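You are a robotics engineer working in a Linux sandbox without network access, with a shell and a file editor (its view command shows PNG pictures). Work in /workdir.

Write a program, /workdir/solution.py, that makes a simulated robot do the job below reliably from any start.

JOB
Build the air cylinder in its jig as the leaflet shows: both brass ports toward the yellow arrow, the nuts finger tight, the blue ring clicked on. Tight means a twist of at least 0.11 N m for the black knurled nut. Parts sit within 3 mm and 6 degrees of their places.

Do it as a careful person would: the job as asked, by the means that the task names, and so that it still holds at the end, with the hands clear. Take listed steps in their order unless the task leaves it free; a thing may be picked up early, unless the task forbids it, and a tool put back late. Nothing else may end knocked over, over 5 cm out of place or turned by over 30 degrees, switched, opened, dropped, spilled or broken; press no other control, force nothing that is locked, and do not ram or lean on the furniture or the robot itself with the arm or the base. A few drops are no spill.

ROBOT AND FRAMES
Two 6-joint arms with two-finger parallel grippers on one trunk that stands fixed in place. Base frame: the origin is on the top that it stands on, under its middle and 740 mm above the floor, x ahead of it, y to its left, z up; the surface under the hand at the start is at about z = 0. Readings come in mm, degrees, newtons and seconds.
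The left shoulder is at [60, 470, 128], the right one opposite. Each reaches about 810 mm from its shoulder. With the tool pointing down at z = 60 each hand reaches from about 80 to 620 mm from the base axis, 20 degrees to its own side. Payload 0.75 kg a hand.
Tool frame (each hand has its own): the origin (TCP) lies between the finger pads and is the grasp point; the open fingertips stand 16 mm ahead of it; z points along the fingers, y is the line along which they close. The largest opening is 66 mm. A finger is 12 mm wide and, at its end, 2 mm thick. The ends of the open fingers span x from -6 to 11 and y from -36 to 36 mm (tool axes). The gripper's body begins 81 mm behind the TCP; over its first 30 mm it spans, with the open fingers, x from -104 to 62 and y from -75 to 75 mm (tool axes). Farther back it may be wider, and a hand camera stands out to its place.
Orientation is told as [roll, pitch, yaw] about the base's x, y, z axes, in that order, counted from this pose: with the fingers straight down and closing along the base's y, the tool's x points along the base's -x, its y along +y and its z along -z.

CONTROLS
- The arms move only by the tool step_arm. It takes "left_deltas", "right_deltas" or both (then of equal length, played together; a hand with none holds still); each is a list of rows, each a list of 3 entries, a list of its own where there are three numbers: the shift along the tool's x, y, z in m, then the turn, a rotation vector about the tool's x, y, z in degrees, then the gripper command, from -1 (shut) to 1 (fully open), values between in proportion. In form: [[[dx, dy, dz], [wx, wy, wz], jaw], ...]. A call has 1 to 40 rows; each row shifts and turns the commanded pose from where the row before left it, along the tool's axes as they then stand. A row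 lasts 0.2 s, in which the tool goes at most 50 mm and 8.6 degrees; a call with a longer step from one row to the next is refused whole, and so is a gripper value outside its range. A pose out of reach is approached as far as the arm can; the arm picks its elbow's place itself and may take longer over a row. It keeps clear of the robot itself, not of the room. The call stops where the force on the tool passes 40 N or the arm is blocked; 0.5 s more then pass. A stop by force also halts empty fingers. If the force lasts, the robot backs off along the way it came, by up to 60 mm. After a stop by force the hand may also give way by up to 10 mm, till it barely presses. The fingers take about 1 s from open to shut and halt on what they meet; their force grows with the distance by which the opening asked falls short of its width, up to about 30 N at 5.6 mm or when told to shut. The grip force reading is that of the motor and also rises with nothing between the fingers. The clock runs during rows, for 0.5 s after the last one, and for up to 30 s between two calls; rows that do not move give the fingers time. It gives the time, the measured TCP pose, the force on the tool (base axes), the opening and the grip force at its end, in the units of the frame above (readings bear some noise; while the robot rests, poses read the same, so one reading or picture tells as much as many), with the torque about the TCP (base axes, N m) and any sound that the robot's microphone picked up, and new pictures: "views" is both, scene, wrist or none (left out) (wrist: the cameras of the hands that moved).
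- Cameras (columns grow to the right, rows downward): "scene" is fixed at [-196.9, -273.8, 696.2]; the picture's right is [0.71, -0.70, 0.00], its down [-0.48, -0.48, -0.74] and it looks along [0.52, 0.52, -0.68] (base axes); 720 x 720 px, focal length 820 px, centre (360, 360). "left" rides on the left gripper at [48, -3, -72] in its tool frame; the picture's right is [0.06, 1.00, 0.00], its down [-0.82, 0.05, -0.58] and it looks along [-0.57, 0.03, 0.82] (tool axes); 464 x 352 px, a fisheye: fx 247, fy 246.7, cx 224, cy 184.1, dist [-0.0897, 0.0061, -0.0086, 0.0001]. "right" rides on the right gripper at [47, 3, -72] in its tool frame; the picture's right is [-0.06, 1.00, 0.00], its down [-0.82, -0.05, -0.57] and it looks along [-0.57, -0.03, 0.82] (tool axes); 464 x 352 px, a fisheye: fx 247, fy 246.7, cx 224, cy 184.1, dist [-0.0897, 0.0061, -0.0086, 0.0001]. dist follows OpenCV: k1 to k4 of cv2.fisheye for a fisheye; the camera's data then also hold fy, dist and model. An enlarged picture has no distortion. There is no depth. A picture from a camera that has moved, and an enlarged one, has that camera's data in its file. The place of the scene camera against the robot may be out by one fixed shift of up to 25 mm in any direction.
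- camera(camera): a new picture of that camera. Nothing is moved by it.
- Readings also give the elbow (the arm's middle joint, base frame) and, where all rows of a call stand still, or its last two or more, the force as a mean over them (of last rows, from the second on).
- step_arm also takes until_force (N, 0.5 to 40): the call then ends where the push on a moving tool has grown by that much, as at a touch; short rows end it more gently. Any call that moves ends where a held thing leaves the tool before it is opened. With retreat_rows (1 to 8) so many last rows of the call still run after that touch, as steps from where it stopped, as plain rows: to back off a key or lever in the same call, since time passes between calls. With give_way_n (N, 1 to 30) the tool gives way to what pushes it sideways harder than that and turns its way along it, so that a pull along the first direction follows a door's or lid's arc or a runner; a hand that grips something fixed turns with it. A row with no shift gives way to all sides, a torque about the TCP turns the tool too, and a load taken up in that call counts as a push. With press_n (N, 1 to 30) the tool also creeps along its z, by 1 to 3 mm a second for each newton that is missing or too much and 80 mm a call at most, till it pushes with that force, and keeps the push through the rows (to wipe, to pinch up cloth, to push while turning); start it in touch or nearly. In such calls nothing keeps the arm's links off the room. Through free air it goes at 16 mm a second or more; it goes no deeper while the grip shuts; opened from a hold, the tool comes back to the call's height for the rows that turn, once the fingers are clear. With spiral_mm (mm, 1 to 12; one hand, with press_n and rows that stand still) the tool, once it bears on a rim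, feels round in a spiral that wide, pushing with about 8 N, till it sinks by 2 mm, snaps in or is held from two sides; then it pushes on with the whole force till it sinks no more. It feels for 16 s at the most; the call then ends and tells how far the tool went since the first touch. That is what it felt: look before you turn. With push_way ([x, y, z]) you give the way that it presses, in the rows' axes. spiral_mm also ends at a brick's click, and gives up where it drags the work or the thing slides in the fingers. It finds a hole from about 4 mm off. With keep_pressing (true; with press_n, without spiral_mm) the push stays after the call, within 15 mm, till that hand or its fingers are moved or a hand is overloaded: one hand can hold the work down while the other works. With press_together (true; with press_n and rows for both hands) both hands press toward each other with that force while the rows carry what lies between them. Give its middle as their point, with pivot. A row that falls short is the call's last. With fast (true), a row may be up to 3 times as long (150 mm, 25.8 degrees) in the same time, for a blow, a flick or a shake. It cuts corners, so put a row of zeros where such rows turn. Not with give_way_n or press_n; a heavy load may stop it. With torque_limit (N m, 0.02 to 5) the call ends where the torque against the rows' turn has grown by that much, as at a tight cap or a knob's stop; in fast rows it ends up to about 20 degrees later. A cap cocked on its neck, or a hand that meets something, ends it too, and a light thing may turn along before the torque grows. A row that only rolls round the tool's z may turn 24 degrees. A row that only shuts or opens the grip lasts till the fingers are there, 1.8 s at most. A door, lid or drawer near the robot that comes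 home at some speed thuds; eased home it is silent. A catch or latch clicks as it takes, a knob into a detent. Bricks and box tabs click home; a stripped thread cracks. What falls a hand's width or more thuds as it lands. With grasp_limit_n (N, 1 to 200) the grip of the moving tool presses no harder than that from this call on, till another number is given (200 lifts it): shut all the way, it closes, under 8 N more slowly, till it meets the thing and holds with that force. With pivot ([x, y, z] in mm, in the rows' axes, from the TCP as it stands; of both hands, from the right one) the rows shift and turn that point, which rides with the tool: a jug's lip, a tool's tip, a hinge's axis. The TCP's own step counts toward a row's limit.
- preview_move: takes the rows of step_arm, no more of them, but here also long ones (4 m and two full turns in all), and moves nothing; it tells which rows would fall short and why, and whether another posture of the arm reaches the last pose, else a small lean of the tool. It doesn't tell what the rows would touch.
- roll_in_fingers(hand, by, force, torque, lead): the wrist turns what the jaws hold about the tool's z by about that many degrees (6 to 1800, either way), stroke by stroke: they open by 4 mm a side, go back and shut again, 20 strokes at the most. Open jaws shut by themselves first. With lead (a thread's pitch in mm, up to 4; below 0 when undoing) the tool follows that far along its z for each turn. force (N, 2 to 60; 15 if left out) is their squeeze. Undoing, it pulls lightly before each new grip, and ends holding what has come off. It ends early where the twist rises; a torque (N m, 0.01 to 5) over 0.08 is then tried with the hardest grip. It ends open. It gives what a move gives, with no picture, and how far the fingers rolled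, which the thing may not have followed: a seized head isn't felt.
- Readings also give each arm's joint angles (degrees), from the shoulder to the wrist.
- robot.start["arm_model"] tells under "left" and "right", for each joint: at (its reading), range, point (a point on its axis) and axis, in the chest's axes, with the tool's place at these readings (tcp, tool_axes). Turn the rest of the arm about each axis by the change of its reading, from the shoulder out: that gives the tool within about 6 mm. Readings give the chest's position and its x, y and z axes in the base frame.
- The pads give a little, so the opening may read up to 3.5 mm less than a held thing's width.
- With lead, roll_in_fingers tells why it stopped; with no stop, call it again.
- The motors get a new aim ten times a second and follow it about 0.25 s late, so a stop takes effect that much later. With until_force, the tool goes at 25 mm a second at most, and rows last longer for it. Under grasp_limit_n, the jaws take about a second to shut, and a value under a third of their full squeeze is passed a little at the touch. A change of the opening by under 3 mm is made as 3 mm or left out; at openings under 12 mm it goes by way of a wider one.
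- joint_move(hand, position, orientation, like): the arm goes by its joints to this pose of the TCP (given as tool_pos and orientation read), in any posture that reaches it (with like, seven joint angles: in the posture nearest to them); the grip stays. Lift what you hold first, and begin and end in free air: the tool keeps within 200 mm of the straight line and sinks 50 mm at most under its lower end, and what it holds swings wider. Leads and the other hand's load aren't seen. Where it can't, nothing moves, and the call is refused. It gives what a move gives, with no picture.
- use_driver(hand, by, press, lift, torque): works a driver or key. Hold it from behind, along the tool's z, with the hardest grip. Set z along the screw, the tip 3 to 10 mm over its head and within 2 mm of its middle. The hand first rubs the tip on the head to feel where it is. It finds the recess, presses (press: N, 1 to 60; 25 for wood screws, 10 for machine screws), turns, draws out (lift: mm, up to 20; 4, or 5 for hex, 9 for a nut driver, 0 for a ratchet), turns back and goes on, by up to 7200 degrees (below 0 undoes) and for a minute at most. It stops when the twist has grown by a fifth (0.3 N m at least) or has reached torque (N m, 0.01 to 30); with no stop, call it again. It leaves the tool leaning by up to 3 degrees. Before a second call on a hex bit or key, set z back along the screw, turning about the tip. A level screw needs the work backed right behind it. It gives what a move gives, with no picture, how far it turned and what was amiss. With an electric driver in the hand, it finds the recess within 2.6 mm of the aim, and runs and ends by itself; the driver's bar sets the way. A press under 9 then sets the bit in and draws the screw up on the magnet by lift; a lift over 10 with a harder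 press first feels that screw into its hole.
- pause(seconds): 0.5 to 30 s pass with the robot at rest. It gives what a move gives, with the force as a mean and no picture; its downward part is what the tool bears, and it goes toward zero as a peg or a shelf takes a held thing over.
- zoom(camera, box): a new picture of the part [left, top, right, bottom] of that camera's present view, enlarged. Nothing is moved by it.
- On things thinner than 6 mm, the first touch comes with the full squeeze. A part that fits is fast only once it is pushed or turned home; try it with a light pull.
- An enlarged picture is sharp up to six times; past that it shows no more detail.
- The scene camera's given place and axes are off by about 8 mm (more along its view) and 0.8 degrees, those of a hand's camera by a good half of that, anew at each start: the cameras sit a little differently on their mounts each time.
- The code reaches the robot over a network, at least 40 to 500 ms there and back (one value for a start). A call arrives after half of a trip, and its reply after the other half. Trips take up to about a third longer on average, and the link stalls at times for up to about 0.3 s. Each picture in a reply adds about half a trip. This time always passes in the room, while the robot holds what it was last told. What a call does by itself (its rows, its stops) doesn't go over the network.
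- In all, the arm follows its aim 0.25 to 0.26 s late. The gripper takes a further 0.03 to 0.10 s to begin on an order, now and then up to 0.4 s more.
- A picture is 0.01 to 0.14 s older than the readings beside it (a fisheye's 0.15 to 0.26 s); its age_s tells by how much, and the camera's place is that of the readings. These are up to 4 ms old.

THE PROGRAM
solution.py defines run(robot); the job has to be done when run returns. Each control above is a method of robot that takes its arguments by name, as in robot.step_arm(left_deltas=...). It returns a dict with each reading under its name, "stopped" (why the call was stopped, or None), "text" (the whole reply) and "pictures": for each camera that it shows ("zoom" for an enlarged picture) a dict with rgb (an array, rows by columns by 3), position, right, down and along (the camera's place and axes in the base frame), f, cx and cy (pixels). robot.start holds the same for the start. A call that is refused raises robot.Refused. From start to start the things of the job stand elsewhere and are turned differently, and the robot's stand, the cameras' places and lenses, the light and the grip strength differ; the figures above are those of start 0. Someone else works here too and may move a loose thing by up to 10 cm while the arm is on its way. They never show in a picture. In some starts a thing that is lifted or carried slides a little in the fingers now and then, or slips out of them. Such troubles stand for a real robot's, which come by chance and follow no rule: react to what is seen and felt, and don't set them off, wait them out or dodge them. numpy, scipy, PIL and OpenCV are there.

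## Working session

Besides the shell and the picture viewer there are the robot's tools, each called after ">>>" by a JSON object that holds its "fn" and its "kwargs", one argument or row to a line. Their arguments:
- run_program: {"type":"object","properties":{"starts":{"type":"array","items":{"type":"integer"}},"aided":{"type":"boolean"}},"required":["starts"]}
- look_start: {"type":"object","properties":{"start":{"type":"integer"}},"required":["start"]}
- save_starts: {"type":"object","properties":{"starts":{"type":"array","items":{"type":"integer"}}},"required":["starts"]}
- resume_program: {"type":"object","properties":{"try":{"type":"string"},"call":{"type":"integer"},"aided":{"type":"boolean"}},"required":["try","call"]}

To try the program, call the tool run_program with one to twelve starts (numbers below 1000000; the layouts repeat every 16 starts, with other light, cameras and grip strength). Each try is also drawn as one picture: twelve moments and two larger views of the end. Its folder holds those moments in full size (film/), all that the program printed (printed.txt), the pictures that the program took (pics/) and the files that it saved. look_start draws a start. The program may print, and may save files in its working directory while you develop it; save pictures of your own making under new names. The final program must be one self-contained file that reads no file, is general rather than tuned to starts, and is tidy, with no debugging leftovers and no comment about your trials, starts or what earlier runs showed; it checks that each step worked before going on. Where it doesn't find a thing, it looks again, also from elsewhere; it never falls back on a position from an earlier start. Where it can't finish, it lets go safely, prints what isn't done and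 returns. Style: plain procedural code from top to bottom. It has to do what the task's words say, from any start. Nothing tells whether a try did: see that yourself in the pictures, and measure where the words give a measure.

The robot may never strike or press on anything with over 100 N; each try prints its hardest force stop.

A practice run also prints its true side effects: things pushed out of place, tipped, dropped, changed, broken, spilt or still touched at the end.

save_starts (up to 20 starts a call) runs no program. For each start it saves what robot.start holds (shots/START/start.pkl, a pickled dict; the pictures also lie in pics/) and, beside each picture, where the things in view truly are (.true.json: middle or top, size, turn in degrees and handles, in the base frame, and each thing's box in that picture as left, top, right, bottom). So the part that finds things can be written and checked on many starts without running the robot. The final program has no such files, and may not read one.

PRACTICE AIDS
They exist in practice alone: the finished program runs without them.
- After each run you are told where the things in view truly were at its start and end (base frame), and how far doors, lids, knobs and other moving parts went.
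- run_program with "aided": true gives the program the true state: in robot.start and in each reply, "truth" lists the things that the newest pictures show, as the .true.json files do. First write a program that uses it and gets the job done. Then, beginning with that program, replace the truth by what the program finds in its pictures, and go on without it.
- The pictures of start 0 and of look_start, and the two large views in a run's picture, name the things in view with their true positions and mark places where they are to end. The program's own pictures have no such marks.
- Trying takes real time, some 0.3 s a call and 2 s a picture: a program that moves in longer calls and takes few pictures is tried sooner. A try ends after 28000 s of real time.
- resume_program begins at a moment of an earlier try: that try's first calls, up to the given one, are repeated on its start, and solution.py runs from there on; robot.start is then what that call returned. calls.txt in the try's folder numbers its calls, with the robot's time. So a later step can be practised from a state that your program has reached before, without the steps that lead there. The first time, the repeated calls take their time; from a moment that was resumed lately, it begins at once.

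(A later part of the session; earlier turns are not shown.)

```bash
cd /workdir && cat src/g_*.py src/h_*.py src/i_*.py src/j_*.py
```

```text
# ---------------------------------------------------------------- finding the things

ROWS = {"left": (120, 280, 440), "right": (-40, -200)}
COLUMNS, TILE = (120, 300, 480), 105
KINDS = ("end cap", "barrel", "piston", "front cap", "ring", "nut")
FACE = {"end cap": (12, 29), "barrel": (21.7, 64), "piston": (14, 17), "front cap": (21, 29),
        "nut": (5.7, 16), "ring": (11, 9)}      # radius and height of a circle on each part's upper face
PORT_HEIGHT = {"end cap": 14, "front cap": 17}
SURE = .55                                      # the share of a part's edges that must be found


def look_down_at(robot, hand, x, y, yaw, height=250):
    """Brings the camera over a spot of the top; gives False where it cannot get there."""
    outward = np.arctan2(y - SHOULDER[hand][1], x - SHOULDER[hand][0])
    pose = vantage(hand, np.array([x, y, 0.0]), height, wrap(yaw * DEG - outward) / DEG)
    if pose is not None:
        travel(robot, hand, pose, 40)
    return pose is not None


def wide_picture(robot, hand):
    return enlarge(robot, hand, 110, 0, 340, 230)


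def tile_picture(robot, hand, x, y):
    return photograph(robot, hand, grid([x - TILE, x + TILE], [y - TILE, y + TILE], [0]))


def learn_arm(robot, hand):
    """Calibrates an arm by looking at the jig from several sides, and at its own fingers."""
    for view in ((0, 0, 0), (110, 0, 0), (-110, 0, 0), (-40, 22, -80), (0, 22, 0), (40, 22, 80)):
        pose = vantage(hand, WORLD["jig"][:3, 3], 215, *view)
        if pose is not None:
            travel(robot, hand, pose, 40)
            measure_jig(robot, hand)
    if sum(sight[0] == hand for sight in SIGHTS) < 3:
        raise Trouble(f"the {hand} camera cannot make out the jig")
    for gap in (20, WIDEST):
        measure_fingers(robot, hand, gap)


def first_look(robot):
    """Finds the jig, calibrates both arms and gives pictures of the whole top."""
    for hand in HANDS:
        unbend(robot, hand)
    make_way(robot, "left")
    for x, y in ((260, 150), (300, 30), (200, 100), (300, 300)):
        if WORLD["jig"] is None and look_down_at(robot, "left", x, y, -90):
            find_jig(robot, "left", wide_picture(robot, "left"))
    if WORLD["jig"] is None:
        raise Trouble("the jig is nowhere to be seen")
    pictures = []
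    for hand, yaw in zip(HANDS, (-90, 90)):
        make_way(robot, hand)
        learn_arm(robot, hand)
        for y in ROWS[hand]:
            if look_down_at(robot, hand, COLUMNS[1], y + 20 * np.sign(yaw), yaw):
                if abs(y - WORLD["jig"][1, 3]) > 100:
                    measure_jig(robot, hand)
                pictures += [tile_picture(robot, hand, x, y) for x in COLUMNS] + [wide_picture(robot, hand)]
    return [locate(picture) for picture in pictures]


def map_leaflet(pictures):
    """Notes for each y where the green top ends at the leaflet's foot."""
    green = np.any([shows(picture, "green", TABLE) & in_view(picture, TABLE) for picture in pictures], axis=0)
    green = cv2.morphologyEx(green.reshape(len(TABLE_X), -1).astype(np.uint8), cv2.MORPH_OPEN, np.ones((5, 5)))
    ends = np.maximum((green * TABLE_X[:, None]).max(0), 380).astype(np.float32)[None]
    ends = cv2.morphologyEx(ends, cv2.MORPH_CLOSE, np.ones((1, 41)))
    WORLD["leaflet"] = cv2.erode(ends, np.ones((1, 5)))[0]


def open_top():
    """For each spot of the top, whether a part could stand there."""
    beside = np.abs(carry(inv(WORLD["jig"]), TABLE)[:, :2]) - PLATE
    free = (beside.max(1) > 3) & (TABLE[:, 0] < np.interp(TABLE[:, 1], TABLE_Y, WORLD["leaflet"]))
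    for x, y, _, radius, _, _ in ROOM["rounds"]:
        free &= np.hypot(TABLE[:, 0] - x, TABLE[:, 1] - y) > radius - 15
    return free


def map_clutter(pictures):
    """Notes how far each spot is from the low things that are neither the jig nor a part."""
    things = standing()
    seen = np.array([in_view(picture, TABLE, things) for picture in pictures])
    green = np.array([shows(picture, "green", TABLE) for picture in pictures])
    clutter = seen.any(0) & ~(seen & green).any(0) & open_top()
    for solid, pose in things[1:]:
        clutter &= norm(TABLE - pose[:3, 3], axis=1) > np.abs(solid["edges"][:, :2]).max() * 1.3 + 4
    clutter = cv2.morphologyEx(clutter.reshape(len(TABLE_X), -1).astype(np.uint8), cv2.MORPH_OPEN, np.ones((7, 7)))
    WORLD["clutter"] = 3 * cv2.distanceTransform(1 - clutter, cv2.DIST_L2, 5) - 2


def has_colour(kind, pose, picture, others):
    """Whether the part's upper face has its colour in the picture."""
    radius, height = FACE[kind]
    points = carry(pose, circle(radius, height, 24)[:, :3])
    points = points[in_view(picture, points, [(SHAPES[kind], pose), *others])]
    if len(points) < 6:
        return False
    share = {colour: shows(picture, colour, points).mean() for colour in colours(picture)}
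    if kind == "ring":
        return share["blue"] > .5
    if kind == "nut":
        return share["dark"] > .6
    return share["bare"] + share["blue"] + share["yellow"] < .5


def measure(kind, guess, picture, level, others, height=1.5):
    """A standing part's pose in a picture, within level mm of guess, and how well it fits (0 to 1)."""
    solid, square = SHAPES[kind], kind.endswith("cap")
    pose = seek(solid, guess, picture, level, 0, (-8, -4, 0, 4, 8) if square else (0,), others)
    pose, share, _ = fit(solid, pose, [picture], doubts(4, height, .3, 6 * square), others, reach=2)
    return pose, share * has_colour(kind, pose, picture, others)


def clearest(kind, pose, pictures, others):
    """The pictures that show most of a part standing at pose, best first."""
    def worth(picture):
        edges = seen_edges(SHAPES[kind], pose, picture["eye"], (picture["fingers"], *others))
        count = inside(picture, project(picture, carry(pose, edges[:, :3]))).sum()
        return count * (picture["f"] / norm(pose[:3, 3] - picture["eye"])) ** .3
    return sorted((picture for picture in pictures if worth(picture) > 20), key=worth, reverse=True)


def hunt(kind, pictures, free):
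    """The poses at which the pictures show such a part on the free spots, the surest first."""
    solid, others = SHAPES[kind], standing()
    for other, pose in others[1:]:
        free = free & (norm(TABLE - pose[:3, 3], axis=1) > other["edges"][:, 0].max() + solid["edges"][:, 0].max() - 4)
    spots = TABLE[free]
    tops = spots + [0, 0, FACE[kind][1]]
    seen = np.array([in_view(picture, tops, others) for picture in pictures])
    bare = np.array([shows(picture, "bare", tops) for picture in pictures]) & seen
    likely = seen.sum(0) > bare.sum(0) * (0 if kind == "ring" else 2)
    if kind == "ring":
        blue = np.any([shows(picture, "blue", tops) for picture in pictures], axis=0)
        likely &= norm(spots[:, None] - spots[blue][::3], axis=2).min(1, initial=99) < 12
    spots, seen = spots[likely], seen[:, likely]
    yaws = np.arange(0, 90, 10) * DEG if kind.endswith("cap") else [0]
    total, count = np.zeros((2, len(yaws), len(spots)))
    blocks = (spots // 60) @ [100, 1, 0]
    for block, (k, yaw) in itertools.product(np.unique(blocks), enumerate(yaws)):
        here = blocks == block
        for picture, views in zip(pictures, seen):
            if views[here].any():
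                merit, number = likeness(solid, turn(2, yaw), spots[here], picture, 3, others)
                total[k, here] += merit * views[here]
                count[k, here] += number * views[here]
    merits = total / (count + 30)
    found = []
    for _ in range(8 if kind == "nut" else 3):
        if not merits.size or merits.max() < .1:
            break
        k, index = np.unravel_index(merits.argmax(), merits.shape)
        guess = at(*spots[index], yaws[k])
        tries = [measure(kind, guess, picture, 4, others) for picture in clearest(kind, guess, pictures, others)[:2]]
        pose, share = max(tries, key=lambda result: result[1], default=(guess, 0))
        dev_print("   hunt", kind, spots[index][:2], "merit", merits.max().round(2), "share", np.round([t[1] for t in tries], 2))  #dev
        if share > SURE and merits.max() > .18:
            found.append((share + merits.max(), at(*pose[:2, 3], 0, yaw_of(pose))))
        merits[:, norm(spots - spots[index], axis=1) < 15] = 0
    return [pose for _, pose in sorted(found, key=lambda result: -result[0])]


def find_parts(pictures, free):
    """Gives a pose to the parts that have none, where the pictures show them."""
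    for kind in KINDS:
        missing = [part for part in WORLD["parts"] if part["kind"] == kind and part["state"] == "lost"]
        for part, pose in zip(missing, hunt(kind, pictures, free) if missing else []):
            part.update(pose=pose, state="loose", port=not kind.endswith("cap"))


def find_port(part, pictures):
    """Turns a cap's frame so that its brass port is toward -x, if the pictures show the port."""
    patch = grid([-29.5, -31], np.arange(-6, 6.1, 1.5), PORT_HEIGHT[part["kind"]] + np.arange(-6, 6.1, 1.5))
    others, counts = standing(), []
    for k in range(4):
        points = carry(part["pose"] @ turn(2, k * np.pi / 2), patch)
        counts.append(max((shows(picture, "yellow", points) & in_view(picture, points, others)).sum()
                          for picture in pictures))
    dev_print("   port", part["kind"], counts)  #dev
    if max(counts) >= 10 + 3 * sorted(counts)[-2]:
        part.update(pose=part["pose"] @ turn(2, np.argmax(counts) * np.pi / 2), port=True)


def survey(robot):
    """Finds the jig and the parts."""
    pictures = first_look(robot)
    DEV["ids"] = [p["id"] for p in pictures]  #dev
    map_leaflet(pictures)
    find_parts(pictures, open_top())
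    map_clutter(pictures)
    for part in WORLD["parts"]:
        if part["state"] == "loose" and not part["port"]:
            find_port(part, pictures)
    dev_print("survey", [(p["kind"], p["pose"][:2, 3].round().tolist(), p["port"]) if p["state"] == "loose" else None for p in WORLD["parts"]])  #dev
# ---------------------------------------------------------------- choosing hands and grasps

# For each part: where the fingers take it (how far aside of its axis, and how high), its width
# there, the opening to come with, and the directions (degrees) from which it can be taken.
GRASPS = {"end cap": (ROD_OUT, 62, 50, 66, (0, 90, 180, 270)), "barrel": (0, 54, 46, 62, (0,)),
          "piston": (0, 92, 16, 36, (0,)), "front cap": (0, 16, 58, 66, (0, 180)),
          "nut": (0, 9, 16, 30, (0,)), "ring": (0, 7.5, 26, 38, (0,))}
PAD = at(2.5, 0, 9)     # where the fingers hold, in the tool frame
TALL = {kind: SHAPES[kind]["edges"][:, 2].max() for kind in KINDS}
LEANS = (0, 10, -10, 20, -20, 30, -30)


def holds(kind, leans):
    """The poses of the tool in a part's frame at which it can hold the part, each with its cost."""
    aside, height, _, _, bearings = GRASPS[kind]
    pad = at(0, 0, PAD[2, 3]) if kind == "nut" else PAD
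    for bearing, lean, side in itertools.product(bearings, leans, (1, -1) if aside else (1,)):
        hold = (turn(2, bearing * DEG) @ at(-side * aside, 0, height) @ turn(1, lean * DEG) @ DOWN @ inv(pad))
        hold = raised(hold, max(0, 1.5 - carry(hold, [[-3, 0, 16], [10, 0, 16]])[:, 2].min()))
        if distance(carry(hold, BODY), SHAPES[kind]) > 8:
            yield hold, .2 * abs(lean) + .5 * (bearing != 0) + 2 * (side < 0)


def turns(kind, pose):
    """The poses that are all the same for a part at pose."""
    return [pose] if kind.endswith("cap") else [pose @ turn(2, k * 15 * DEG) for k in range(24)]


def comfort(hand, tool, lift, points, things):
    """How good a pose is for working at, and for rising from by lift; None if it will not do."""
    joints = [joints_for(hand, pose) for pose in (tool, raised(tool, lift))]
    if any(q is None for q in joints):
        return None
    spare = min(np.r_[q - JOINT_LOW, JOINT_HIGH - q].min() for q in joints) / DEG
    bend = min(q[2] for q in joints) / DEG
    if spare < 4 or bend < 33:
        return None
    room = clearance(carry(tool, points), things)
    return None if room < 1 else 6 * np.log(min(room, 12)) + min(bend, 55) / 8 - abs(joints[0][5]) / 2


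def best_of(hand, hold, poses, rise, points, things):
    """The comfort and the pose of the best of a part's poses; rise is the height its foot must reach."""
    scores = [(comfort(hand, pose @ hold, rise - pose[2, 3], points, things), pose) for pose in poses]
    return max((score for score in scores if score[0] is not None), key=lambda score: score[0], default=None)


def hover_lift(kind, hold):
    """How far a hand must rise from its hold for the fingertips to be well over the part."""
    return TALL[kind] + 14 - carry(hold, [4, 0, 16])[2]


def plan(part, start, goals, rise, leans, hands=HANDS):
    """The best way to take a part from start to one of the goal poses, or None.

    Gives the hand, the tool's pose in the part's frame and the part's poses at both ends.
    """
    kind, things, ways = part["kind"], standing(part), []
    width, opening = GRASPS[kind][2:4]
    taking, leaving = (np.vstack([finger_points(gap), BODY]) for gap in (opening, min(width + 8, WIDEST)))
    for hand, (hold, cost) in itertools.product(hands, holds(kind, leans)):
        if ways and cost > 4 + min(way[1] for way in ways):
            continue
        first = best_of(hand, hold, turns(kind, start), hover_lift(kind, hold), taking, things)
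        last = first and best_of(hand, hold, goals, rise, leaving, things)
        if last:
            ways.append((first[0] + last[0] - cost, cost, hand, hold, first[1], last[1]))
    return max(ways, key=lambda way: way[0])[2:] if ways else None


def free_spots(part, near):
    """Roomy spots of the top for setting a part down, the handiest first."""
    spots = grid(np.arange(110, 420, 30), np.arange(-150, 400, 30), [5])
    things, size = standing(part), SHAPES[part["kind"]]["edges"][:, 0].max()
    room = np.array([clearance(spot + circle(size, 0, 8)[:, :3], things) for spot in spots])
    cost = norm(spots[:, :2] - near[:2, 3], axis=1) / 12 - room.clip(max=55)
    return [at(*spots[k, :2]) for k in np.argsort(cost) if room[k] > 12]


def plan_relay(part, goals, rise, leans):
    """A way to a spot of the top from which the part can go straight to its goal, or None."""
    for spot in free_spots(part, WORLD["jig"])[:40]:
        poses = [spot @ turn(2, yaw * DEG) for yaw in ((0, 90, 45, 135) if part["kind"].endswith("cap") else (0,))]
        for pose in poses:
            way = plan(part, part["pose"], turns(part["kind"], pose), 25, LEANS)
            if way and plan(part, pose, goals, rise, leans):
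                return way
# ---------------------------------------------------------------- taking and leaving parts

def part_picture(robot, hand, kind, pose, margin=8):
    size = norm(SHAPES[kind]["edges"][:, :2], axis=1).max()
    return photograph(robot, hand, around(pose, size + margin, 0, min(TALL[kind], 90)))


def sight_part(robot, hand, part, level):
    """Measures a loose part again; one that is not there any more counts as lost."""
    picture = part_picture(robot, hand, part["kind"], part["pose"], level)
    pose, share = measure(part["kind"], part["pose"], picture, level, standing(part))
    dev_print("   sight", part["kind"], picture["id"], round(share, 2), offset(pose, part["pose"])[:3].round(1), (offset(pose, part["pose"])[3:] / DEG).round(1))  #dev
    if share < SURE - .1:
        part["state"] = "lost"
        raise Trouble(f"the {part['kind']} is not where it was")
    part["pose"] = at(*pose[:3, 3], yaw_of(pose))
    return picture


def pick_up(robot, hand, part, hold):
    kind = part["kind"]
    width, opening = GRASPS[kind][2:4]
    DEV["tag"] = "pick " + kind  #dev
    make_way(robot, hand)
    lift = hover_lift(kind, hold)
    ARM[hand]["jaw"] = 2 * opening / WIDEST - 1
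    travel(robot, hand, raised(part["pose"] @ hold, lift))
    sight_part(robot, hand, part, 10)
    settle(robot, hand, raised(part["pose"] @ hold, lift), 1.5, 3)
    freely(glide(robot, hand, raised(part["pose"] @ hold, 2), 8, shiver=True))
    sight_part(robot, hand, part, 4)
    settle(robot, hand, part["pose"] @ hold, .8, .8)
    in_hand = inv(tool_pose(hand)) @ part["pose"]
    in_hand[1, 3] = 0
    gap = set_jaws(robot, hand, 0)
    dev_print("picked", kind, "gap", gap, "in hand", offset(in_hand, inv(hold))[:3].round(1))  #dev
    if not width - 5 < gap < width + 2:
        raise Trouble(f"the fingers did not close on the {kind}")
    part.update({"state": "held", "in hand": in_hand, "gap": gap})
    ARM[hand]["held"] = part
    freely(glide(robot, hand, raised(tool_pose(hand), 25), 8))


def sight_in_hand(picture, part, others):
    """Measures how a held part sits in the fingers."""
    solid, guess = SHAPES[part["kind"]], picture["tool"] @ part["in hand"]
    doubt = np.array([2.5, .3, 2.5, .7 * DEG, 5 * DEG, 1.5 * DEG * part["kind"].endswith("cap")])
    pose, share, _ = fit(solid, guess, [picture], doubt, others, 2.5, inv(part["in hand"]) @ PAD)
    change = offset(inv(picture["tool"]) @ pose, part["in hand"])  #dev
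    dev_print("   in hand", part["kind"], picture["id"], round(share, 2), change[:3].round(2), (change[3:] / DEG).round(1), "gap", picture["gap"])  #dev
    part["in hand"] = inv(picture["tool"]) @ pose
    return share


def let_go(robot, hand, part):
    """Opens the fingers and rises clear of the part."""
    kind = part["kind"]
    set_jaws(robot, hand, min(GRASPS[kind][2] + 9, WIDEST))
    ARM[hand]["held"] = None
    tips = carry(tool_pose(hand), [4, 0, 16])
    tops = [pose[2, 3] + solid["edges"][:, 2].max() for solid, pose in standing() if norm(pose[:2, 3] - tips[:2]) < 50]
    clear = highest(hand, tool_pose(hand), tool_pose(hand)[2, 3] + max(tops) + 12 - tips[2])
    freely(glide(robot, hand, true_pose(hand, clear), 8, shiver=True))


def set_down(robot, hand, part, spot):
    DEV["tag"] = "set down " + part["kind"]  #dev
    travel(robot, hand, raised(spot @ inv(part["in hand"]), 25), 25)
    sight_in_hand(part_picture(robot, hand, part["kind"], tool_pose(hand) @ part["in hand"]), part, standing())
    glide(robot, hand, raised(spot @ inv(part["in hand"]), -3), 5, shiver=True)
    pose = tool_pose(hand) @ part["in hand"]
    part.update(state="loose", pose=at(*pose[:2, 3], 0, yaw_of(pose)))
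    let_go(robot, hand, part)
# ---------------------------------------------------------------- building the cylinder

# Heights over the end cap's foot: where each part's foot ends, and the narrow places that it
# passes on its way there, from the top down.
CAP_TOP = CAP_THICK + BARREL_LONG + CAP_THICK
SEAT = {"end cap": 0, "barrel": CAP_THICK, "piston": CAP_THICK + SPIGOT, "front cap": CAP_THICK + BARREL_LONG - SPIGOT,
        "nut": CAP_TOP, "ring": CAP_TOP + 3}
PISTON_TOP = SEAT["piston"] + PISTON_LONG
NARROWS = {"end cap": (8,), "barrel": (ROD_TOP, CAP_THICK + SPIGOT), "piston": (ROD_TOP, CAP_THICK + BARREL_LONG),
           "front cap": (PISTON_TOP, ROD_TOP - SPIGOT), "nut": (ROD_TOP,), "ring": (PISTON_TOP,)}


def work_shape():
    """What has been built so far as one shape in the end cap's frame; at first, the jig."""
    fitted = [(SHAPES[part["kind"]], part["seat"]) for part in WORLD["parts"] if part["state"] == "fitted"]
    fitted = fitted or [(SHAPES["jig"], at(z=-PLATE_TOP))]

    def uprights(name):
        return [(*carry(pose, [*item[:2], 0])[:2], *item[2:-2], *(item[-2:] + pose[2, 3]))
                for solid, pose in fitted for item in solid[name]]

    return shape([moved(pose, solid["edges"]) for solid, pose in fitted], uprights("tubes"),
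                 [planes @ inv(pose) for solid, pose in fitted for planes in solid["blocks"]], uprights("rounds"))


def loose_things():
    return [(SHAPES[part["kind"]], part["pose"]) for part in WORLD["parts"] if part["state"] == "loose"]


def sight_work(picture, work, height, others=()):
    """The work's pose as this picture shows it, measured best at the given height."""
    pose, share, _ = fit(work_shape(), work, [picture], doubts(2.5, 2, .3, 1), [*loose_things(), *others], 3, at(z=height))
    change = offset(pose @ at(z=height), work @ at(z=height))  #dev
    dev_print("   work", picture["id"], round(share, 2), change[:3].round(2), (change[3:] / DEG).round(1))  #dev
    if share < .35:
        raise Trouble("the work cannot be made out")
    return pose


def line_up(robot, hand, part, seat, work, height, level):
    """Brings a held part's foot to a height right over its seat; gives the work's pose as last seen."""
    over = raised(seat, height - seat[2, 3])
    for _ in range(3):
        held = tool_pose(hand) @ part["in hand"]
        size = norm(SHAPES[part["kind"]]["edges"][:, :2], axis=1).max()
        points = np.vstack([around(held, size + 4, 0, min(TALL[part["kind"]], 60)),
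                            around(work, 70 if part["kind"] == "end cap" else 42, max(height - 60, 0), height)])
        picture = photograph(robot, hand, points)
        sight_in_hand(picture, part, [(work_shape(), work)])
        held = picture["tool"] @ part["in hand"]
        work = sight_work(picture, work, height, [(SHAPES[part["kind"]], held)])
        miss = offset(held, work @ over)
        dev_print("  line up", part["kind"], height, miss[:3].round(2), (miss[3:] / DEG).round(1))  #dev
        if norm(miss[:2]) < level and abs(miss[2]) < 2.5 and norm(miss[3:]) < 1.5 * DEG:
            break
        settle(robot, hand, work @ over @ inv(part["in hand"]), .7 * level, 1.5, part["in hand"][:3, 3])
        if norm(miss[:2]) < 3:
            break
    return work


def lower(robot, hand, part, seat, work, height, pace=4.0):
    """Lowers a held part's foot toward a height over its seat; gives the height that it got to."""
    goal = work @ raised(seat, height - seat[2, 3]) @ inv(part["in hand"])
    glide(robot, hand, goal, pace, shiver=True)
    now = inv(work) @ tool_pose(hand) @ part["in hand"]
    dev_print("  lower", part["kind"], height, "got", now[2, 3].round(2), "aside", (now[:2, 3] - seat[:2, 3]).round(2), "F", ARM[hand]["force"], "gap", ARM[hand]["gap"])  #dev
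    return now[2, 3]


def insert(robot, hand, part, seat):
    """Carries a held part over the work and down to its seat."""
    kind, work = part["kind"], WORLD["work"]
    DEV["tag"] = "insert " + kind  #dev
    narrows = NARROWS[kind]
    travel(robot, hand, work @ raised(seat, narrows[0] + 14 - seat[2, 3]) @ inv(part["in hand"]), 25)
    work = line_up(robot, hand, part, seat, work, narrows[0] + 8, 1.5)
    for height in narrows:
        lower(robot, hand, part, seat, work, height + 4, 6)
        work = line_up(robot, hand, part, seat, work, height + 4, .7)
    lower(robot, hand, part, seat, work, seat[2, 3] - 2, 3)
    return work


def fit_part(robot, part):
    kind = part["kind"]
    goals = turns(kind, WORLD["work"] @ at(z=SEAT[kind]))
    rise = PLATE_TOP + NARROWS[kind][0] + 14
    way = plan(part, part["pose"], goals, rise, LEANS)
    if way is None:
        hand, hold, part["pose"], spot = plan_relay(part, goals, rise, LEANS)
        pick_up(robot, hand, part, hold)
        set_down(robot, hand, part, spot)
        way = plan(part, part["pose"], goals, rise, LEANS)
    hand, hold, part["pose"], goal = way
    dev_print("plan", kind, hand, "lean", round(180 - tilt_of(hold) / DEG), "yaw", round(yaw_of(goal @ hold @ DOWN) / DEG))  #dev
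    seat = inv(WORLD["work"]) @ goal
    pick_up(robot, hand, part, hold)
    work = insert(robot, hand, part, seat)
    part.update(state="fitted", seat=seat, pose=WORLD["work"] @ seat)
    let_go(robot, hand, part)
    DEV["tag"] = "check " + kind  #dev
    picture = photograph(robot, hand, around(work, 50, 0, SEAT[kind] + TALL[kind]))
    sight_work(picture, work, SEAT[kind])
```

```bash
cd /workdir && cat dev/build.py dev/off.py dev/x_main.py dev/x_util.py dev/t_plan.py dev/truth.py dev/shots.py dev/x_nut4.py dev/x_nut5.py dev/x_ring2.py
```

```text
"""build.py final | dev [extra.py] : concatenates src/[a-z]_*.py into solution.py"""
import sys, glob, re
def source(mode, extra=None):
    parts=[open(f).read().rstrip('\n') for f in sorted(glob.glob('/workdir/src/[a-z]_*.py'))]
    if mode=='dev':
        parts.append(open('/workdir/src/dev_hooks.py').read())
        if extra: parts.append(open(extra).read())
        return '\n\n\n'.join(parts)
    s='\n\n\n'.join(parts)
    return '\n'.join(l for l in s.split('\n') if not l.rstrip().endswith('#dev'))+'\n'
if __name__=='__main__':
    s=source(sys.argv[1],sys.argv[2] if len(sys.argv)>2 else None); compile(s,'solution.py','exec'); open('/workdir/solution.py','w').write(s); print(len(s.split('\n')),'lines')
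"""offline helpers: exec the dev source into this namespace"""
import sys; sys.path.insert(0,'/workdir/dev')
from build import source
from mont import mont
exec(source('dev'))
def rebuild(s,i=None):
    p=dict(s); p.pop('marks',None)
    if p['rgb'].ndim<3: p['rgb']=cv2.imdecode(p['rgb'],1)
    p['log']=cv2.GaussianBlur(np.log(p['rgb'].astype(np.float32)+20),(0,0),.7)
    SHOTS.append({}); p['id']=len(SHOTS)-1
    return locate(p)
def load(run):
    import glob
    L=pickle.load(open(glob.glob(f'/workdir/runs/{run}*/log.pkl')[0] if '/' not in run else run,'rb')); ARM.update(L['arm'])
    if L['world']: WORLD.update(L['world'])
    return L
def draw(p,marks=None,z=1,text=None):
    rgb=p['rgb'] if p['rgb'].ndim==3 else cv2.imdecode(p['rgb'],1)
    im=cv2.resize(np.ascontiguousarray(rgb[...,::-1]),None,fx=z,fy=z,interpolation=cv2.INTER_CUBIC)
    for px,ok in (marks if marks is not None else SHOTS[p['id']].get('marks',[])[-1:]):
        for (u,v),o in zip(px,ok): cv2.circle(im,(int((u+.5)*z*16-8),int((v+.5)*z*16-8)),14,(255,0,255) if o else (0,0,255),-1,cv2.LINE_AA,4)
    if text: cv2.putText(im,text,(4,16),0,.55,(0,255,255),1,cv2.LINE_AA)
    return im
def run(robot):
    robot = Counted(robot); wake(robot)
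    WORLD["parts"] = [dict(kind=k, pose=None, state="lost") for k in KINDS for _ in range(4 if k == "nut" else 1)]
    try:
        survey(robot); WORLD["work"] = raised(WORLD["jig"], PLATE_TOP); dev_snap("survey")
        for part in WORLD["parts"][:4]:
            fit_part(robot, part); dev_snap(part["kind"].replace(" ", ""))
    except Trouble as e: print("Trouble", e)
    finally:
        dev_save(dict(ids=DEV.get("ids"), sights=SIGHTS, start=robot.start))
def truth_near(name, xy, r=60):
    return [(t["centre"], t["yaw"], t["tilt"]) for t in DEV.get("truth", []) if t["name"] == name and norm(np.array(t["centre"][:2]) - xy) < r]
def show(reply, hand, label):
    extra = [l for l in reply["text"].split("\n") if not l.startswith(("left_", "right_", "chest", "time"))]
    dev_print(label, "F", reply[hand + "_contact_force"], "T", reply[hand + "_torque"], "gap", reply[hand + "_finger_gap"], "q6", round(ARM[hand]["q"][5] / DEG, 1), tool_pose(hand)[:3, 3].round(1), " | ".join(extra))
def peek(robot, hand, pose):
    p = photograph(robot, hand, around(pose, 22, -10, 24)); xy = WORLD["jig"][:2, 3]
    dev_print("   peek", p["id"], truth_near("black knurled nut", xy), truth_near("tie-rod end cap", xy), truth_near("blue wiper ring", xy))
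def rows_call(robot, hand, rows, **o):
    r = robot.step_arm(**{hand + "_deltas": rows}, **o); take_readings(r)
    for s, w, j in rows: ARM[hand]["command"] = ARM[hand]["command"] @ nudge([*np.multiply(s, 1000), *np.multiply(w, DEG)])
    ARM[hand]["jaw"] = rows[-1][2]
    return r
def lag(hand):
    return round(offset(inv(forward(hand, ARM[hand]["q"])) @ ARM[hand]["command"], np.eye(4))[5] / DEG, 2)
J = lambda g: 2 * g / 66 - 1
Z = [0, 0, 0]
exec(open('/workdir/dev/off.py').read())
from truth import layout
r=pickle.load(open('shots/3/start.pkl','rb'))
class R: start=r
wake(R)
JIG={1:(253,-10),2:(253,90),3:(203,40),4:(203,40),10:(203,40),14:(203,40)}
WORLD['leaflet'][:]=600
for st in range(16):
    WORLD['jig']=at(*JIG.get(st,(251,37))); WORLD['work']=raised(WORLD['jig'],PLATE_TOP); t=time.time()
    WORLD['parts']=[dict(kind=k,pose=at(*xy,0,st*1.3),state='loose') for k,xy in layout(st)]; out=[]; n=0
    for part in WORLD['parts']:
        kind=part['kind']; seat=at(*(RODS[n] if kind=='nut' else (0,0)),SEAT[kind]); n+=kind=='nut'
        goals=turns(kind,WORLD['work']@seat); rise=PLATE_TOP+NARROWS[kind][0]+14; leans=(0,) if kind in('nut','ring') else LEANS
        way=plan(part,part['pose'],goals,rise,leans); s=''
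        if way is None:
            w=plan_relay(part,goals,rise,leans)
            if w is None: out.append(kind+':NONE'); continue
            s=f"{w[0][0]}{round(180-tilt_of(w[1])/DEG)}>{w[3][:2,3].astype(int)}"; part['pose']=w[3]; way=plan(part,part['pose'],goals,rise,leans)
        out.append(f"{kind[0]}:{s}{way[0][0]}{round(180-tilt_of(way[1])/DEG)}"); part.update(state='fitted',pose=way[3],seat=seat)
    print(st,f'{time.time()-t:.0f}s',*out)
import json,re
NAMES={'tie-rod end cap':'end cap','cylinder barrel':'barrel','piston':'piston','front cap':'front cap','black knurled nut':'nut','blue wiper ring':'ring'}
LAY="""0 E(321,376) B(154,11) P(241,-60) F(366,-167) n(240,175)(406,-61)(361,196)(122,78) R(81,86); 1 E(251,333) B(322,112) P(323,-109) F(84,-119) n(340,61)(390,200)(271,79)(418,123) R(231,-195); 2 E(394,220) B(173,113) P(392,404) F(354,53) n(315,479)(240,-26)(452,390)(436,85) R(360,-72); 3 E(50,-95) B(146,-66) P(374,186) F(325,88) n(248,-60)(108,15)(368,274)(174,145) R(226,190); 4 E(239,139) B(101,36) P(92,228) F(314,-144) n(338,288)(374,287)(356,231)(321,328) R(148,-84); 5 E(305,418) B(426,3) P(245,-69) F(347,-116) n(319,112)(445,216)(133,258)(362,64) R(391,-199); 6 E(382,37) B(364,-134) P(256,133) F(108,74) n(104,227)(143,356)(366,267)(546,233) R(127,-45); 7 E(375,-86) B(396,26) P(255,423) F(269,-126) n(108,30)(92,192)(237,104)(347,288) R(491,64); 8 E(223,182) B(394,17) P(492,306) F(302,-106) n(254,443)(140,1)(143,320)(355,348) R(173,-121); 9 E(343,59) B(415,-19) P(347,227) F(224,-91) n(248,140)(349,343)(205,206)(289,354) R(184,9); 10 E(71,99) B(349,134) P(117,178) F(196,-192) n(103,237)(313,258)(267,369)(317,-46) R(288,30); 11 E(390,-46) B(293,-156) P(223,388) F(176,-132) n(261,159)(155,42)(142,106)(361,134) R(396,89); 12 E(291,154) B(368,-19) P(84,77) F(427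,88) n(346,45)(305,-66)(180,266)(185,205) R(192,-166); 13 E(353,-28) B(272,-213) P(84,233) F(80,-83) n(266,147)(281,-97)(142,232)(286,191) R(339,129); 14 E(186,172) B(288,35) P(365,90) F(304,-104) n(137,114)(281,358)(106,238)(258,211) R(193,-68); 15 E(115,281) B(168,-235) P(333,30) F(195,-133) n(407,361)(363,131)(222,193)(195,423) R(193,116)"""
def layout(s):
    v=[tuple(map(int,m)) for m in re.findall(r'\((-?\d+),(-?\d+)\)',LAY.split(';')[s%16])]
    return list(zip(['end cap','barrel','piston','front cap']+['nut']*4+['ring'],v))
"""shots.py run id... : montage of logged shots with fit marks"""
import sys
exec(open('/workdir/dev/off.py').read())
L=load(sys.argv[1]); ims=[]
nomarks='-n' in sys.argv
ids=[int(a) for a in sys.argv[2:] if a!='-n']
for i in ids:
    s=L['shots'][i]
    ims.append(draw(s,[] if nomarks else s.get('marks',[])[-2:],text=f"{i} {s.get('tag')}"))
cols=min(4,len(ims)) if len(ims)>4 else min(len(ims),3) if len(ims)!=4 else 2
while len(ims)%cols: ims.append(np.zeros_like(ims[0]))
cv2.imwrite('/workdir/dev/out.png',np.vstack([np.hstack(ims[k:k+cols]) for k in range(0,len(ims),cols)]))
exec(open("/workdir/dev/x_util.py").read())
def run(robot):
    robot = Counted(robot); dev_resume("/workdir/runs/016_start2/snap_k22.pkl")
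    hand, goal, work, seat = WORLD["x"]; DEV["tag"] = "tight"
    try:
        rows_call(robot, hand, [[Z, Z, J(23)]] + [[Z, [0, 0, -22.5], J(23)]] * 3 + [[Z, Z, J(13)]] + [[Z, [0, 0, 20], J(13)]] * 3 + [[Z, Z, J(23)]] + [[Z, [0, 0, -18], J(23)]] * 3)
        for rep in range(3):
            nut = work @ seat
            p = photograph(robot, hand, around(nut, 16, -4, 20))
            nut, share, _ = fit(SHAPES["nut"], nut, [p], doubts(3, 1, .3, 0), reach=3)
            dev_print("nut in tool", (inv(tool_pose(hand)) @ nut)[:3, 3].round(2), share, nut[:3, 3].round(1))
            yaw = yaw_of(goal) - 25 * DEG
            tool = at(*nut[:3, 3], yaw) @ at(z=11) @ DOWN @ inv(at(3.8, 0, 9))
            glide(robot, hand, tool, 4, shiver=True); settle(robot, hand, tool, .7, 1)
            p = photograph(robot, hand, around(nut, 16, -4, 20))
            nut, share, _ = fit(SHAPES["nut"], nut, [p], doubts(3, 1, .3, 0), reach=3)
            dev_print("nut in tool", (inv(tool_pose(hand)) @ nut)[:3, 3].round(2), share)
            r = rows_call(robot, hand, [[Z, Z, -1]]); show(r, hand, f"shut lag {lag(hand)} grip {r[hand + '_grasp_force']}")
            for k in range(12):
                a = 4 * DEG; r = rows_call(robot, hand, [[[.0038 * (1 - np.cos(a)), -.0038 * np.sin(a), 0], [0, 0, 4], -1]])
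                show(r, hand, f"step {k} lag {lag(hand)}")
                if k % 3 == 2: peek(robot, hand, goal)
            r = robot.pause(seconds=3); take_readings(r); show(r, hand, f"pause lag {lag(hand)}")
            rows_call(robot, hand, [[Z, Z, J(24)]])
    except Trouble as e: print("Trouble", e)
    finally:
        dev_save()
exec(open("/workdir/dev/x_util.py").read())
def run(robot):
    robot = Counted(robot); dev_resume("/workdir/runs/016_start2/snap_k22.pkl")
    hand, goal, work, seat = WORLD["x"]; DEV["tag"] = "tight"
    try:
        rows_call(robot, hand, [[Z, Z, J(23)]] + [[Z, [0, 0, -22.5], J(23)]] * 3)
        for rep in range(7):
            nut = work @ seat
            p = photograph(robot, hand, around(nut, 16, -4, 20))
            nut, share, _ = fit(SHAPES["nut"], nut, [p], doubts(3, 1, .3, 0), reach=3)
            dev_print("nut in tool", (inv(tool_pose(hand)) @ nut)[:3, 3].round(2), share, nut[:3, 3].round(1))
            yaw = yaw_of(goal) - 21 * DEG
            tool = at(*nut[:3, 3], yaw) @ at(z=11) @ DOWN @ inv(at(3.8, 0, 9))
            glide(robot, hand, tool, 4, shiver=True); settle(robot, hand, tool, 1, 1.5)
            set_jaws(robot, hand, 0)
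            before = ARM[hand]["command"]
            r = command(robot, hand, [before @ at(3.8) @ turn(2, k * 4 * DEG) @ at(-3.8) for k in range(1, 13)], torque_limit=.15)
            show(r, hand, f"hard {r['stopped']}"); peek(robot, hand, goal)
            set_jaws(robot, hand, 24)
    except Trouble as e: print("Trouble", e)
    finally:
        dev_save()
exec(open("/workdir/dev/x_util.py").read())
def run(robot):
    robot = Counted(robot); dev_resume("/workdir/runs/018_start4/snap_ring.pkl")
    hand, goal, work, seat = WORLD["x"]; DEV["tag"] = "ring"
    try:
        r = rows_call(robot, hand, [[Z, Z, J(34)], [Z, Z, J(34)]]); show(r, hand, "open"); peek(robot, hand, goal)
        tool = work @ seat @ at(z=15) @ DOWN @ inv(at(4.6, 0, 16))
        glide(robot, hand, tool, 4, shiver=True); settle(robot, hand, tool, .7, 1)
        set_jaws(robot, hand, 19); peek(robot, hand, goal)
        for k in range(20):
            r = rows_call(robot, hand, [[[0, 0, .002], Z, J(19)], [Z, Z, J(19)], [Z, Z, J(19)]]); show(r, hand, f"push {k} {[key for key in r if not key.startswith(('left', 'right'))] if k == 0 else ''}")
            if k % 2: peek(robot, hand, goal)
            if "click" in r["text"] or r["stopped"]: break
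        dev_print(r["text"])
        peek(robot, hand, goal)
    except Trouble as e: print("Trouble", e)
    finally:
        dev_save()
```

View /workdir/start0/pics/000_scene.png

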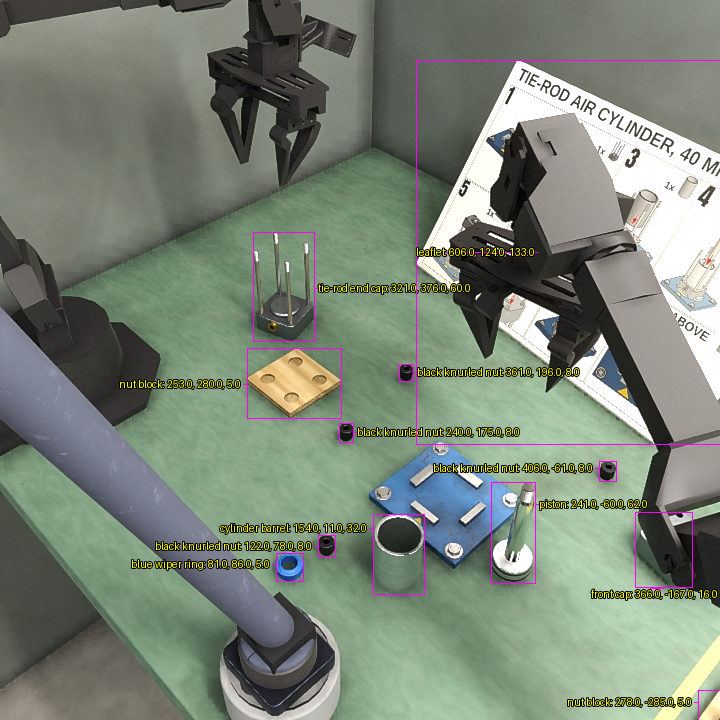

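```bash
cd /workdir && ls runs runs/013_start2 && cat runs/013_start2/log.txt | cut -c1-170 | head -120; nproc
```

```text
runs:
002_start4
003_start10
003_start11
003_start2
004_start5
005_start1
005_start3
005_start9
006_start4
006_start8
007_start11
008_start11
009_start11
009_start3
009_start6
009_start7
010_start3
011_start19
012_start3
013_start14
013_start2
013_start4
014_start2
015_start2
016_start2
017_start2
018_start4
019_start4
020_start4
021_start2
022_start2

runs/013_start2:
calls.txt
film
film.png
log.pkl
log.txt
pics
printed.txt
snap_barrel.pkl
snap_endcap.pkl
snap_frontcap.pkl
snap_piston.pkl
snap_survey.pkl
solution.py
[0]    travel right [ 260. -400.  240.] top 221.0 room 21.8
[5]    travel left [260. 165. 250.] top 289.0 room 21.8
[10]    jig left 1 0.9 [ True False] [  1.9  -4.8 -14.4] [ 4.9 -1.6 -0.7]
[10]    travel left [250.  87. 215.] top 231.0 room 21.8
[15]    jig left 2 0.94 [ True False] [-0.1  1.7  1.2] [-0.   0.1  0. ]
[15]    travel left [245.  61. 215.] top 211.0 room 21.8
[20]    jig left 3 0.94 [ True False] [2.8 2.2 0.3] [-0.7 -0.3  0. ]
[20]    travel left [270.  76. 215.] top 212.0 room 21.8
[29]    jig left 4 0.92 [ True False] [ 0.4  0.4 -0.5] [ 0.  -0.2 -0.1]
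[29]    travel left [322. 138. 195.] top 202.0 room 21.8
[34]    jig left 5 0.83 [ True False] [ 0.9 -0.4  0.4] [-0.3 -0.5 -0.1]
[34]    travel left [213. 161. 194.] top 192.0 room 21.8
[39]    jig left 6 0.86 [ True False] [ 0.6 -1.2  0.3] [-0.2 -0.1 -0. ]
[39]    travel left [164.  60. 195.] top 192.0 room 21.8
[44]    jig left 7 0.76 [ True False] [ 0.1 -1.1  1.1] [-0.3 -0.3 -0.2]
[46]    fingers left 1.0 [-0.3 -0.2 -2.8]
[49]    fingers left 1.0 [-0.2  0.1  0.2]
[49]    travel left [300. 115. 250.] top 223.0 room 21.8
[54]    travel left [300. 275. 250.] top 249.0 room 21.8
[58]    jig left 14 0.81 [ True False] [-0.1 -1.9 -0.2] [-0.2 -0.1  0. ]
[58]    travel left [300. 435. 250.] top 250.0 room 21.8
[63]    jig left 19 0.78 [ True False] [-0.6 -3.6 -1.6] [0.1 0.2 0.1]
[63]    travel right [238.  25. 209.] top 223.0 room 21.8
[69]    jig right 24 0.94 [ True False] [-1.  -7.3  3.3] [-2.7  1.3  2.2]
[69]    travel right [264.  44. 213.] top 201.0 room 21.8
[76]    jig right 25 0.95 [ True False] [2.6 8.5 0.9] [ 1.1 -0.1  0. ]
[76]    travel right [238.  54. 213.] top 208.0 room 21.8
[85]    jig right 26 0.92 [ True False] [ 0.1  0.9 -1.6] [ 0.   0.1 -0. ]
[85]    travel right [158.  54. 188.] top 192.0 room 21.8
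[90]    jig right 27 0.79 [ True False] [-1.1  1.2  2.6] [ 0.2 -0.4 -0.1]
[90]    travel right [230.  -9. 194.] top 182.0 room 21.8
[96]    jig right 28 0.85 [ True False] [ 0.2 -0.7 -0.7] [-0.2  0.3  0.1]
[96]    travel right [326.  -6. 188.] top 186.0 room 21.8
[101]    jig right 29 0.86 [ True False] [ 0.8 -0.   0.5] [ 0.2 -0.3  0.2]
[103]    fingers right 0.95 [-1.2 -0.2 -3.9]
[105]    fingers right 0.99 [-0.3 -0.   0.5]
[105]    travel right [300. -35. 250.] top 216.0 room 21.8
[110]    jig right 32 0.91 [ True False] [ 0.3  0.2 -0.7] [ 0.2  0.1 -0. ]
[110]    travel right [ 300. -195.  250.] top 246.0 room 21.8
[115]    jig right 37 0.86 [ True False] [ 0.6 -0.2 -1. ] [-0.2 -0.  -0.1]
[115]    hunt end cap [408. 216.] merit 0.42 share [0.9  0.89]
[115]    hunt end cap [363.  48.] merit 0.23 share [0.24 0.29]
[115]    hunt end cap [399. 228.] merit 0.21 share [0.42 0.35]
[115]    hunt barrel [183. 111.] merit 0.51 share [0.82 0.88]
[115]    hunt barrel [ 282. -243.] merit 0.25 share [0. 0.]
[115]    hunt barrel [ 324. -237.] merit 0.24 share [0. 0.]
[115]    hunt piston [405. 405.] merit 0.38 share [0.71 0.73]
[115]    hunt piston [ 288. -240.] merit 0.34 share [0. 0.]
[115]    hunt piston [369. -78.] merit 0.23 share [0. 0.]
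[115]    hunt front cap [363.  48.] merit 0.56 share [0.61 0.83]
[115]    hunt front cap [276. 348.] merit 0.19 share [0.   0.33]
[115]    hunt front cap [ 288. -237.] merit 0.17 share [0.   0.26]
[115]    hunt ring [369. -78.] merit 0.57 share [0.95 0.96]
[115]    hunt nut [ 285. -240.] merit 0.56 share [0. 0.]
[115]    hunt nut [ 246. -240.] merit 0.52 share [0. 0.]
[115]    hunt nut [447.  81.] merit 0.52 share [0.97 0.97]
[115]    hunt nut [ 327. -240.] merit 0.52 share [0. 0.]
[115]    hunt nut [249. -30.] merit 0.51 share [0.99 0.92]
[115]    hunt nut [465. 390.] merit 0.42 share [0.94 0.95]
[115]    hunt nut [327. 480.] merit 0.4 share [0.83 0.81]
[115]    hunt nut [ 378. -312.] merit 0.32 share [0. 0.]
[115]    port end cap [np.int64(0), np.int64(0), np.int64(0), np.int64(115)]
[115]    port front cap [np.int64(0), np.int64(103), np.int64(0), np.int64(0)]
[115] survey [('end cap', [407.0, 216.0], True), ('barrel', [182.0, 112.0], True), ('piston', [406.0, 402.0], True), ('front cap', [363.0, 50.0], True), ('ring', [370.0, 
[115] SNAP survey call 65
[115] plan end cap left lean 0 yaw 0
[115]    travel right [ 260. -400.  240.] top 243.0 room 21.8
[151]    travel left [393. 230. 150.] top 200.0 room 21.8
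[156]    sight end cap 42 0.85 [-0.2  0.6  2.7] [ 0.  -0.2 -0.1]
[161]    settle left 2 [-0.05 -0.74  0.02] 0.1
[165]    sight end cap 43 0.9 [-0.1 -0.2  0. ] [-0.1 -0.2  0.1]
[177]    settle left 5 [-0.65  0.26 -0.55] 0.25
[178] picked end cap gap 49.2 in hand [-0.9  0.  -0.6]
[179]    travel left [243.  81. 102.] top 135.0 room 21.9
[185]    in hand end cap 44 0.91 [0.35 0.18 0.01] [-0.1 -0.2 -0.1] gap 49.2
[185]    work 44 0.9 [ 0.4  -0.73  0.82] [-0.1 -0.1 -0.1]
[185]   line up end cap 16 [-0.3   3.37 -0.32] [ 0.9 -0.1  0.3]
[192]    settle left 3 [ 0.97 -0.46 -0.64] 0.22
[192]    in hand end cap 45 0.89 [0.09 0.01 0.02] [-0.   0.1  0. ] gap 49.2
[192]    work 45 0.91 [-0.46  1.22  0.26] [-0.  -0.1  0. ]
[192]   line up end cap 16 [ 1.34 -1.66 -0.91] [-0.1  0.1 -0.2]
[208]    settle left 7 [-0.68  0.38  1.21] 0.16
[210]   lower end cap 12 got 11.79 aside [ 0.13 -0.66] F [ 0.3 -0.4 -3. ] gap 49.2
[210]    in hand end cap 46 0.91 [0.21 0.01 0.04] [-0.   0.2  0. ] gap 49.2
[210]    work 46 0.93 [-0.28  0.42 -0.06] [ 0.  -0.1  0. ]
[210]   line up end cap 12 [ 0.2  -1.07 -0.19] [-0.1  0.2 -0. ]
[224]    settle left 6 [0.24 0.57 0.09] 0.05
[227]   lower end cap -2.0 got 2.09 aside [-0.18 -0.06] F [-1.8  1.3 -2.8] gap 49.2
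[233]    work 47 0.92 [ 0.7  -0.74  2.12] [-0.1 -0.  -0.1]
[233] SNAP endcap call 104
[233] plan barrel left lean 0 yaw -90
[233]    travel left [183. 109.  94.] top 174.0 room 21.8
[240]    sight barrel 48 0.55 [ 0.9 -0.6  1.2] [0.2 0.1 0. ]
[240]    settle left 0 [ 0.5  -0.19  2.  ] 0.84
[243]    sight barrel 49 0.76 [-0.3  0.   0.5] [0.1 0.1 0. ]
[245]    settle left 1 [ 0.19  0.79 -0.59] 0.11
[247] picked barrel gap 45.1 in hand [-0.5  0.  -0.6]
[248]    travel left [264.  79. 206.] top 228.0 room 21.8
[254]    in hand barrel 50 0.84 [ 1.21  0.32 -0.32] [-0.3  0.2 -0. ] gap 45.1
[254]    work 50 0.91 [0.26 2.09 2.66] [ 0.  -0.1  0. ]
[254]   line up barrel 128.0 [ 0.88 -1.74 -3.2 ] [ 0.7  0.2 -0.3]
[258]    settle left 2 [-0.96 -0.14 -0.53] 0.13
[261]   lower barrel 124.0 got 126.17 aside [-0.12 -2.24] F [ 0.3 -0.5 -1. ] gap 45.1
[261]    in hand barrel 51 0.86 [-0.03  0.06 -0.06] [-0.1 -0.  -0. ] gap 45.1
[261]    work 51 0.91 [-0.   -0.71  0.37] [-0.1 -0.   0. ]
[261]   line up barrel 124.0 [-0.07 -1.56  1.86] [-0.4 -0.4  0. ]
[277]    settle left 7 [-0.81  1.24 -0.28] 0.48
[282]   lower barrel 33.0 got 33.3 aside [0.14 1.4 ] F [ 0.8 -1.1 -0.4] gap 45.1
[282]    in hand barrel 52 0.83 [ 0.08 -0.01  0.05] [ 0.   0.1 -0. ] gap 45.1
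[282]    work 52 0.83 [-0.1   0.61 -0.06] [-0.  -0.1  0.1]
[282]   line up barrel 33.0 [0.24 0.86 0.32] [ 0.3  0.1 -0. ]
[291]    settle left 4 [ 0.08 -0.1   0.93] 0.2
[294]   lower barrel 21.999999999999996 got 24.07 aside [0.33 0.04] F [-1.7  2.7  0.1] gap 45.1
[299]    work 53 0.79 [ 0.14 -0.36  0.06] [-0.   0.  -0.1]
[299] SNAP barrel call 134
[299] plan piston left lean 0 yaw -45
[299]    travel left [408. 402. 153.] top 173.0 room 21.8
[306]    sight piston 54 0.84 [-1.7  0.7  2.9] [ 0.  -0.1 -0. ]
[311]    settle left 2 [-1.04 -0.07 -0.27] 0.24
[314]    sight piston 55 0.87 [0.4 0.3 0.8] [ 0.2 -0.   0. ]
2
```

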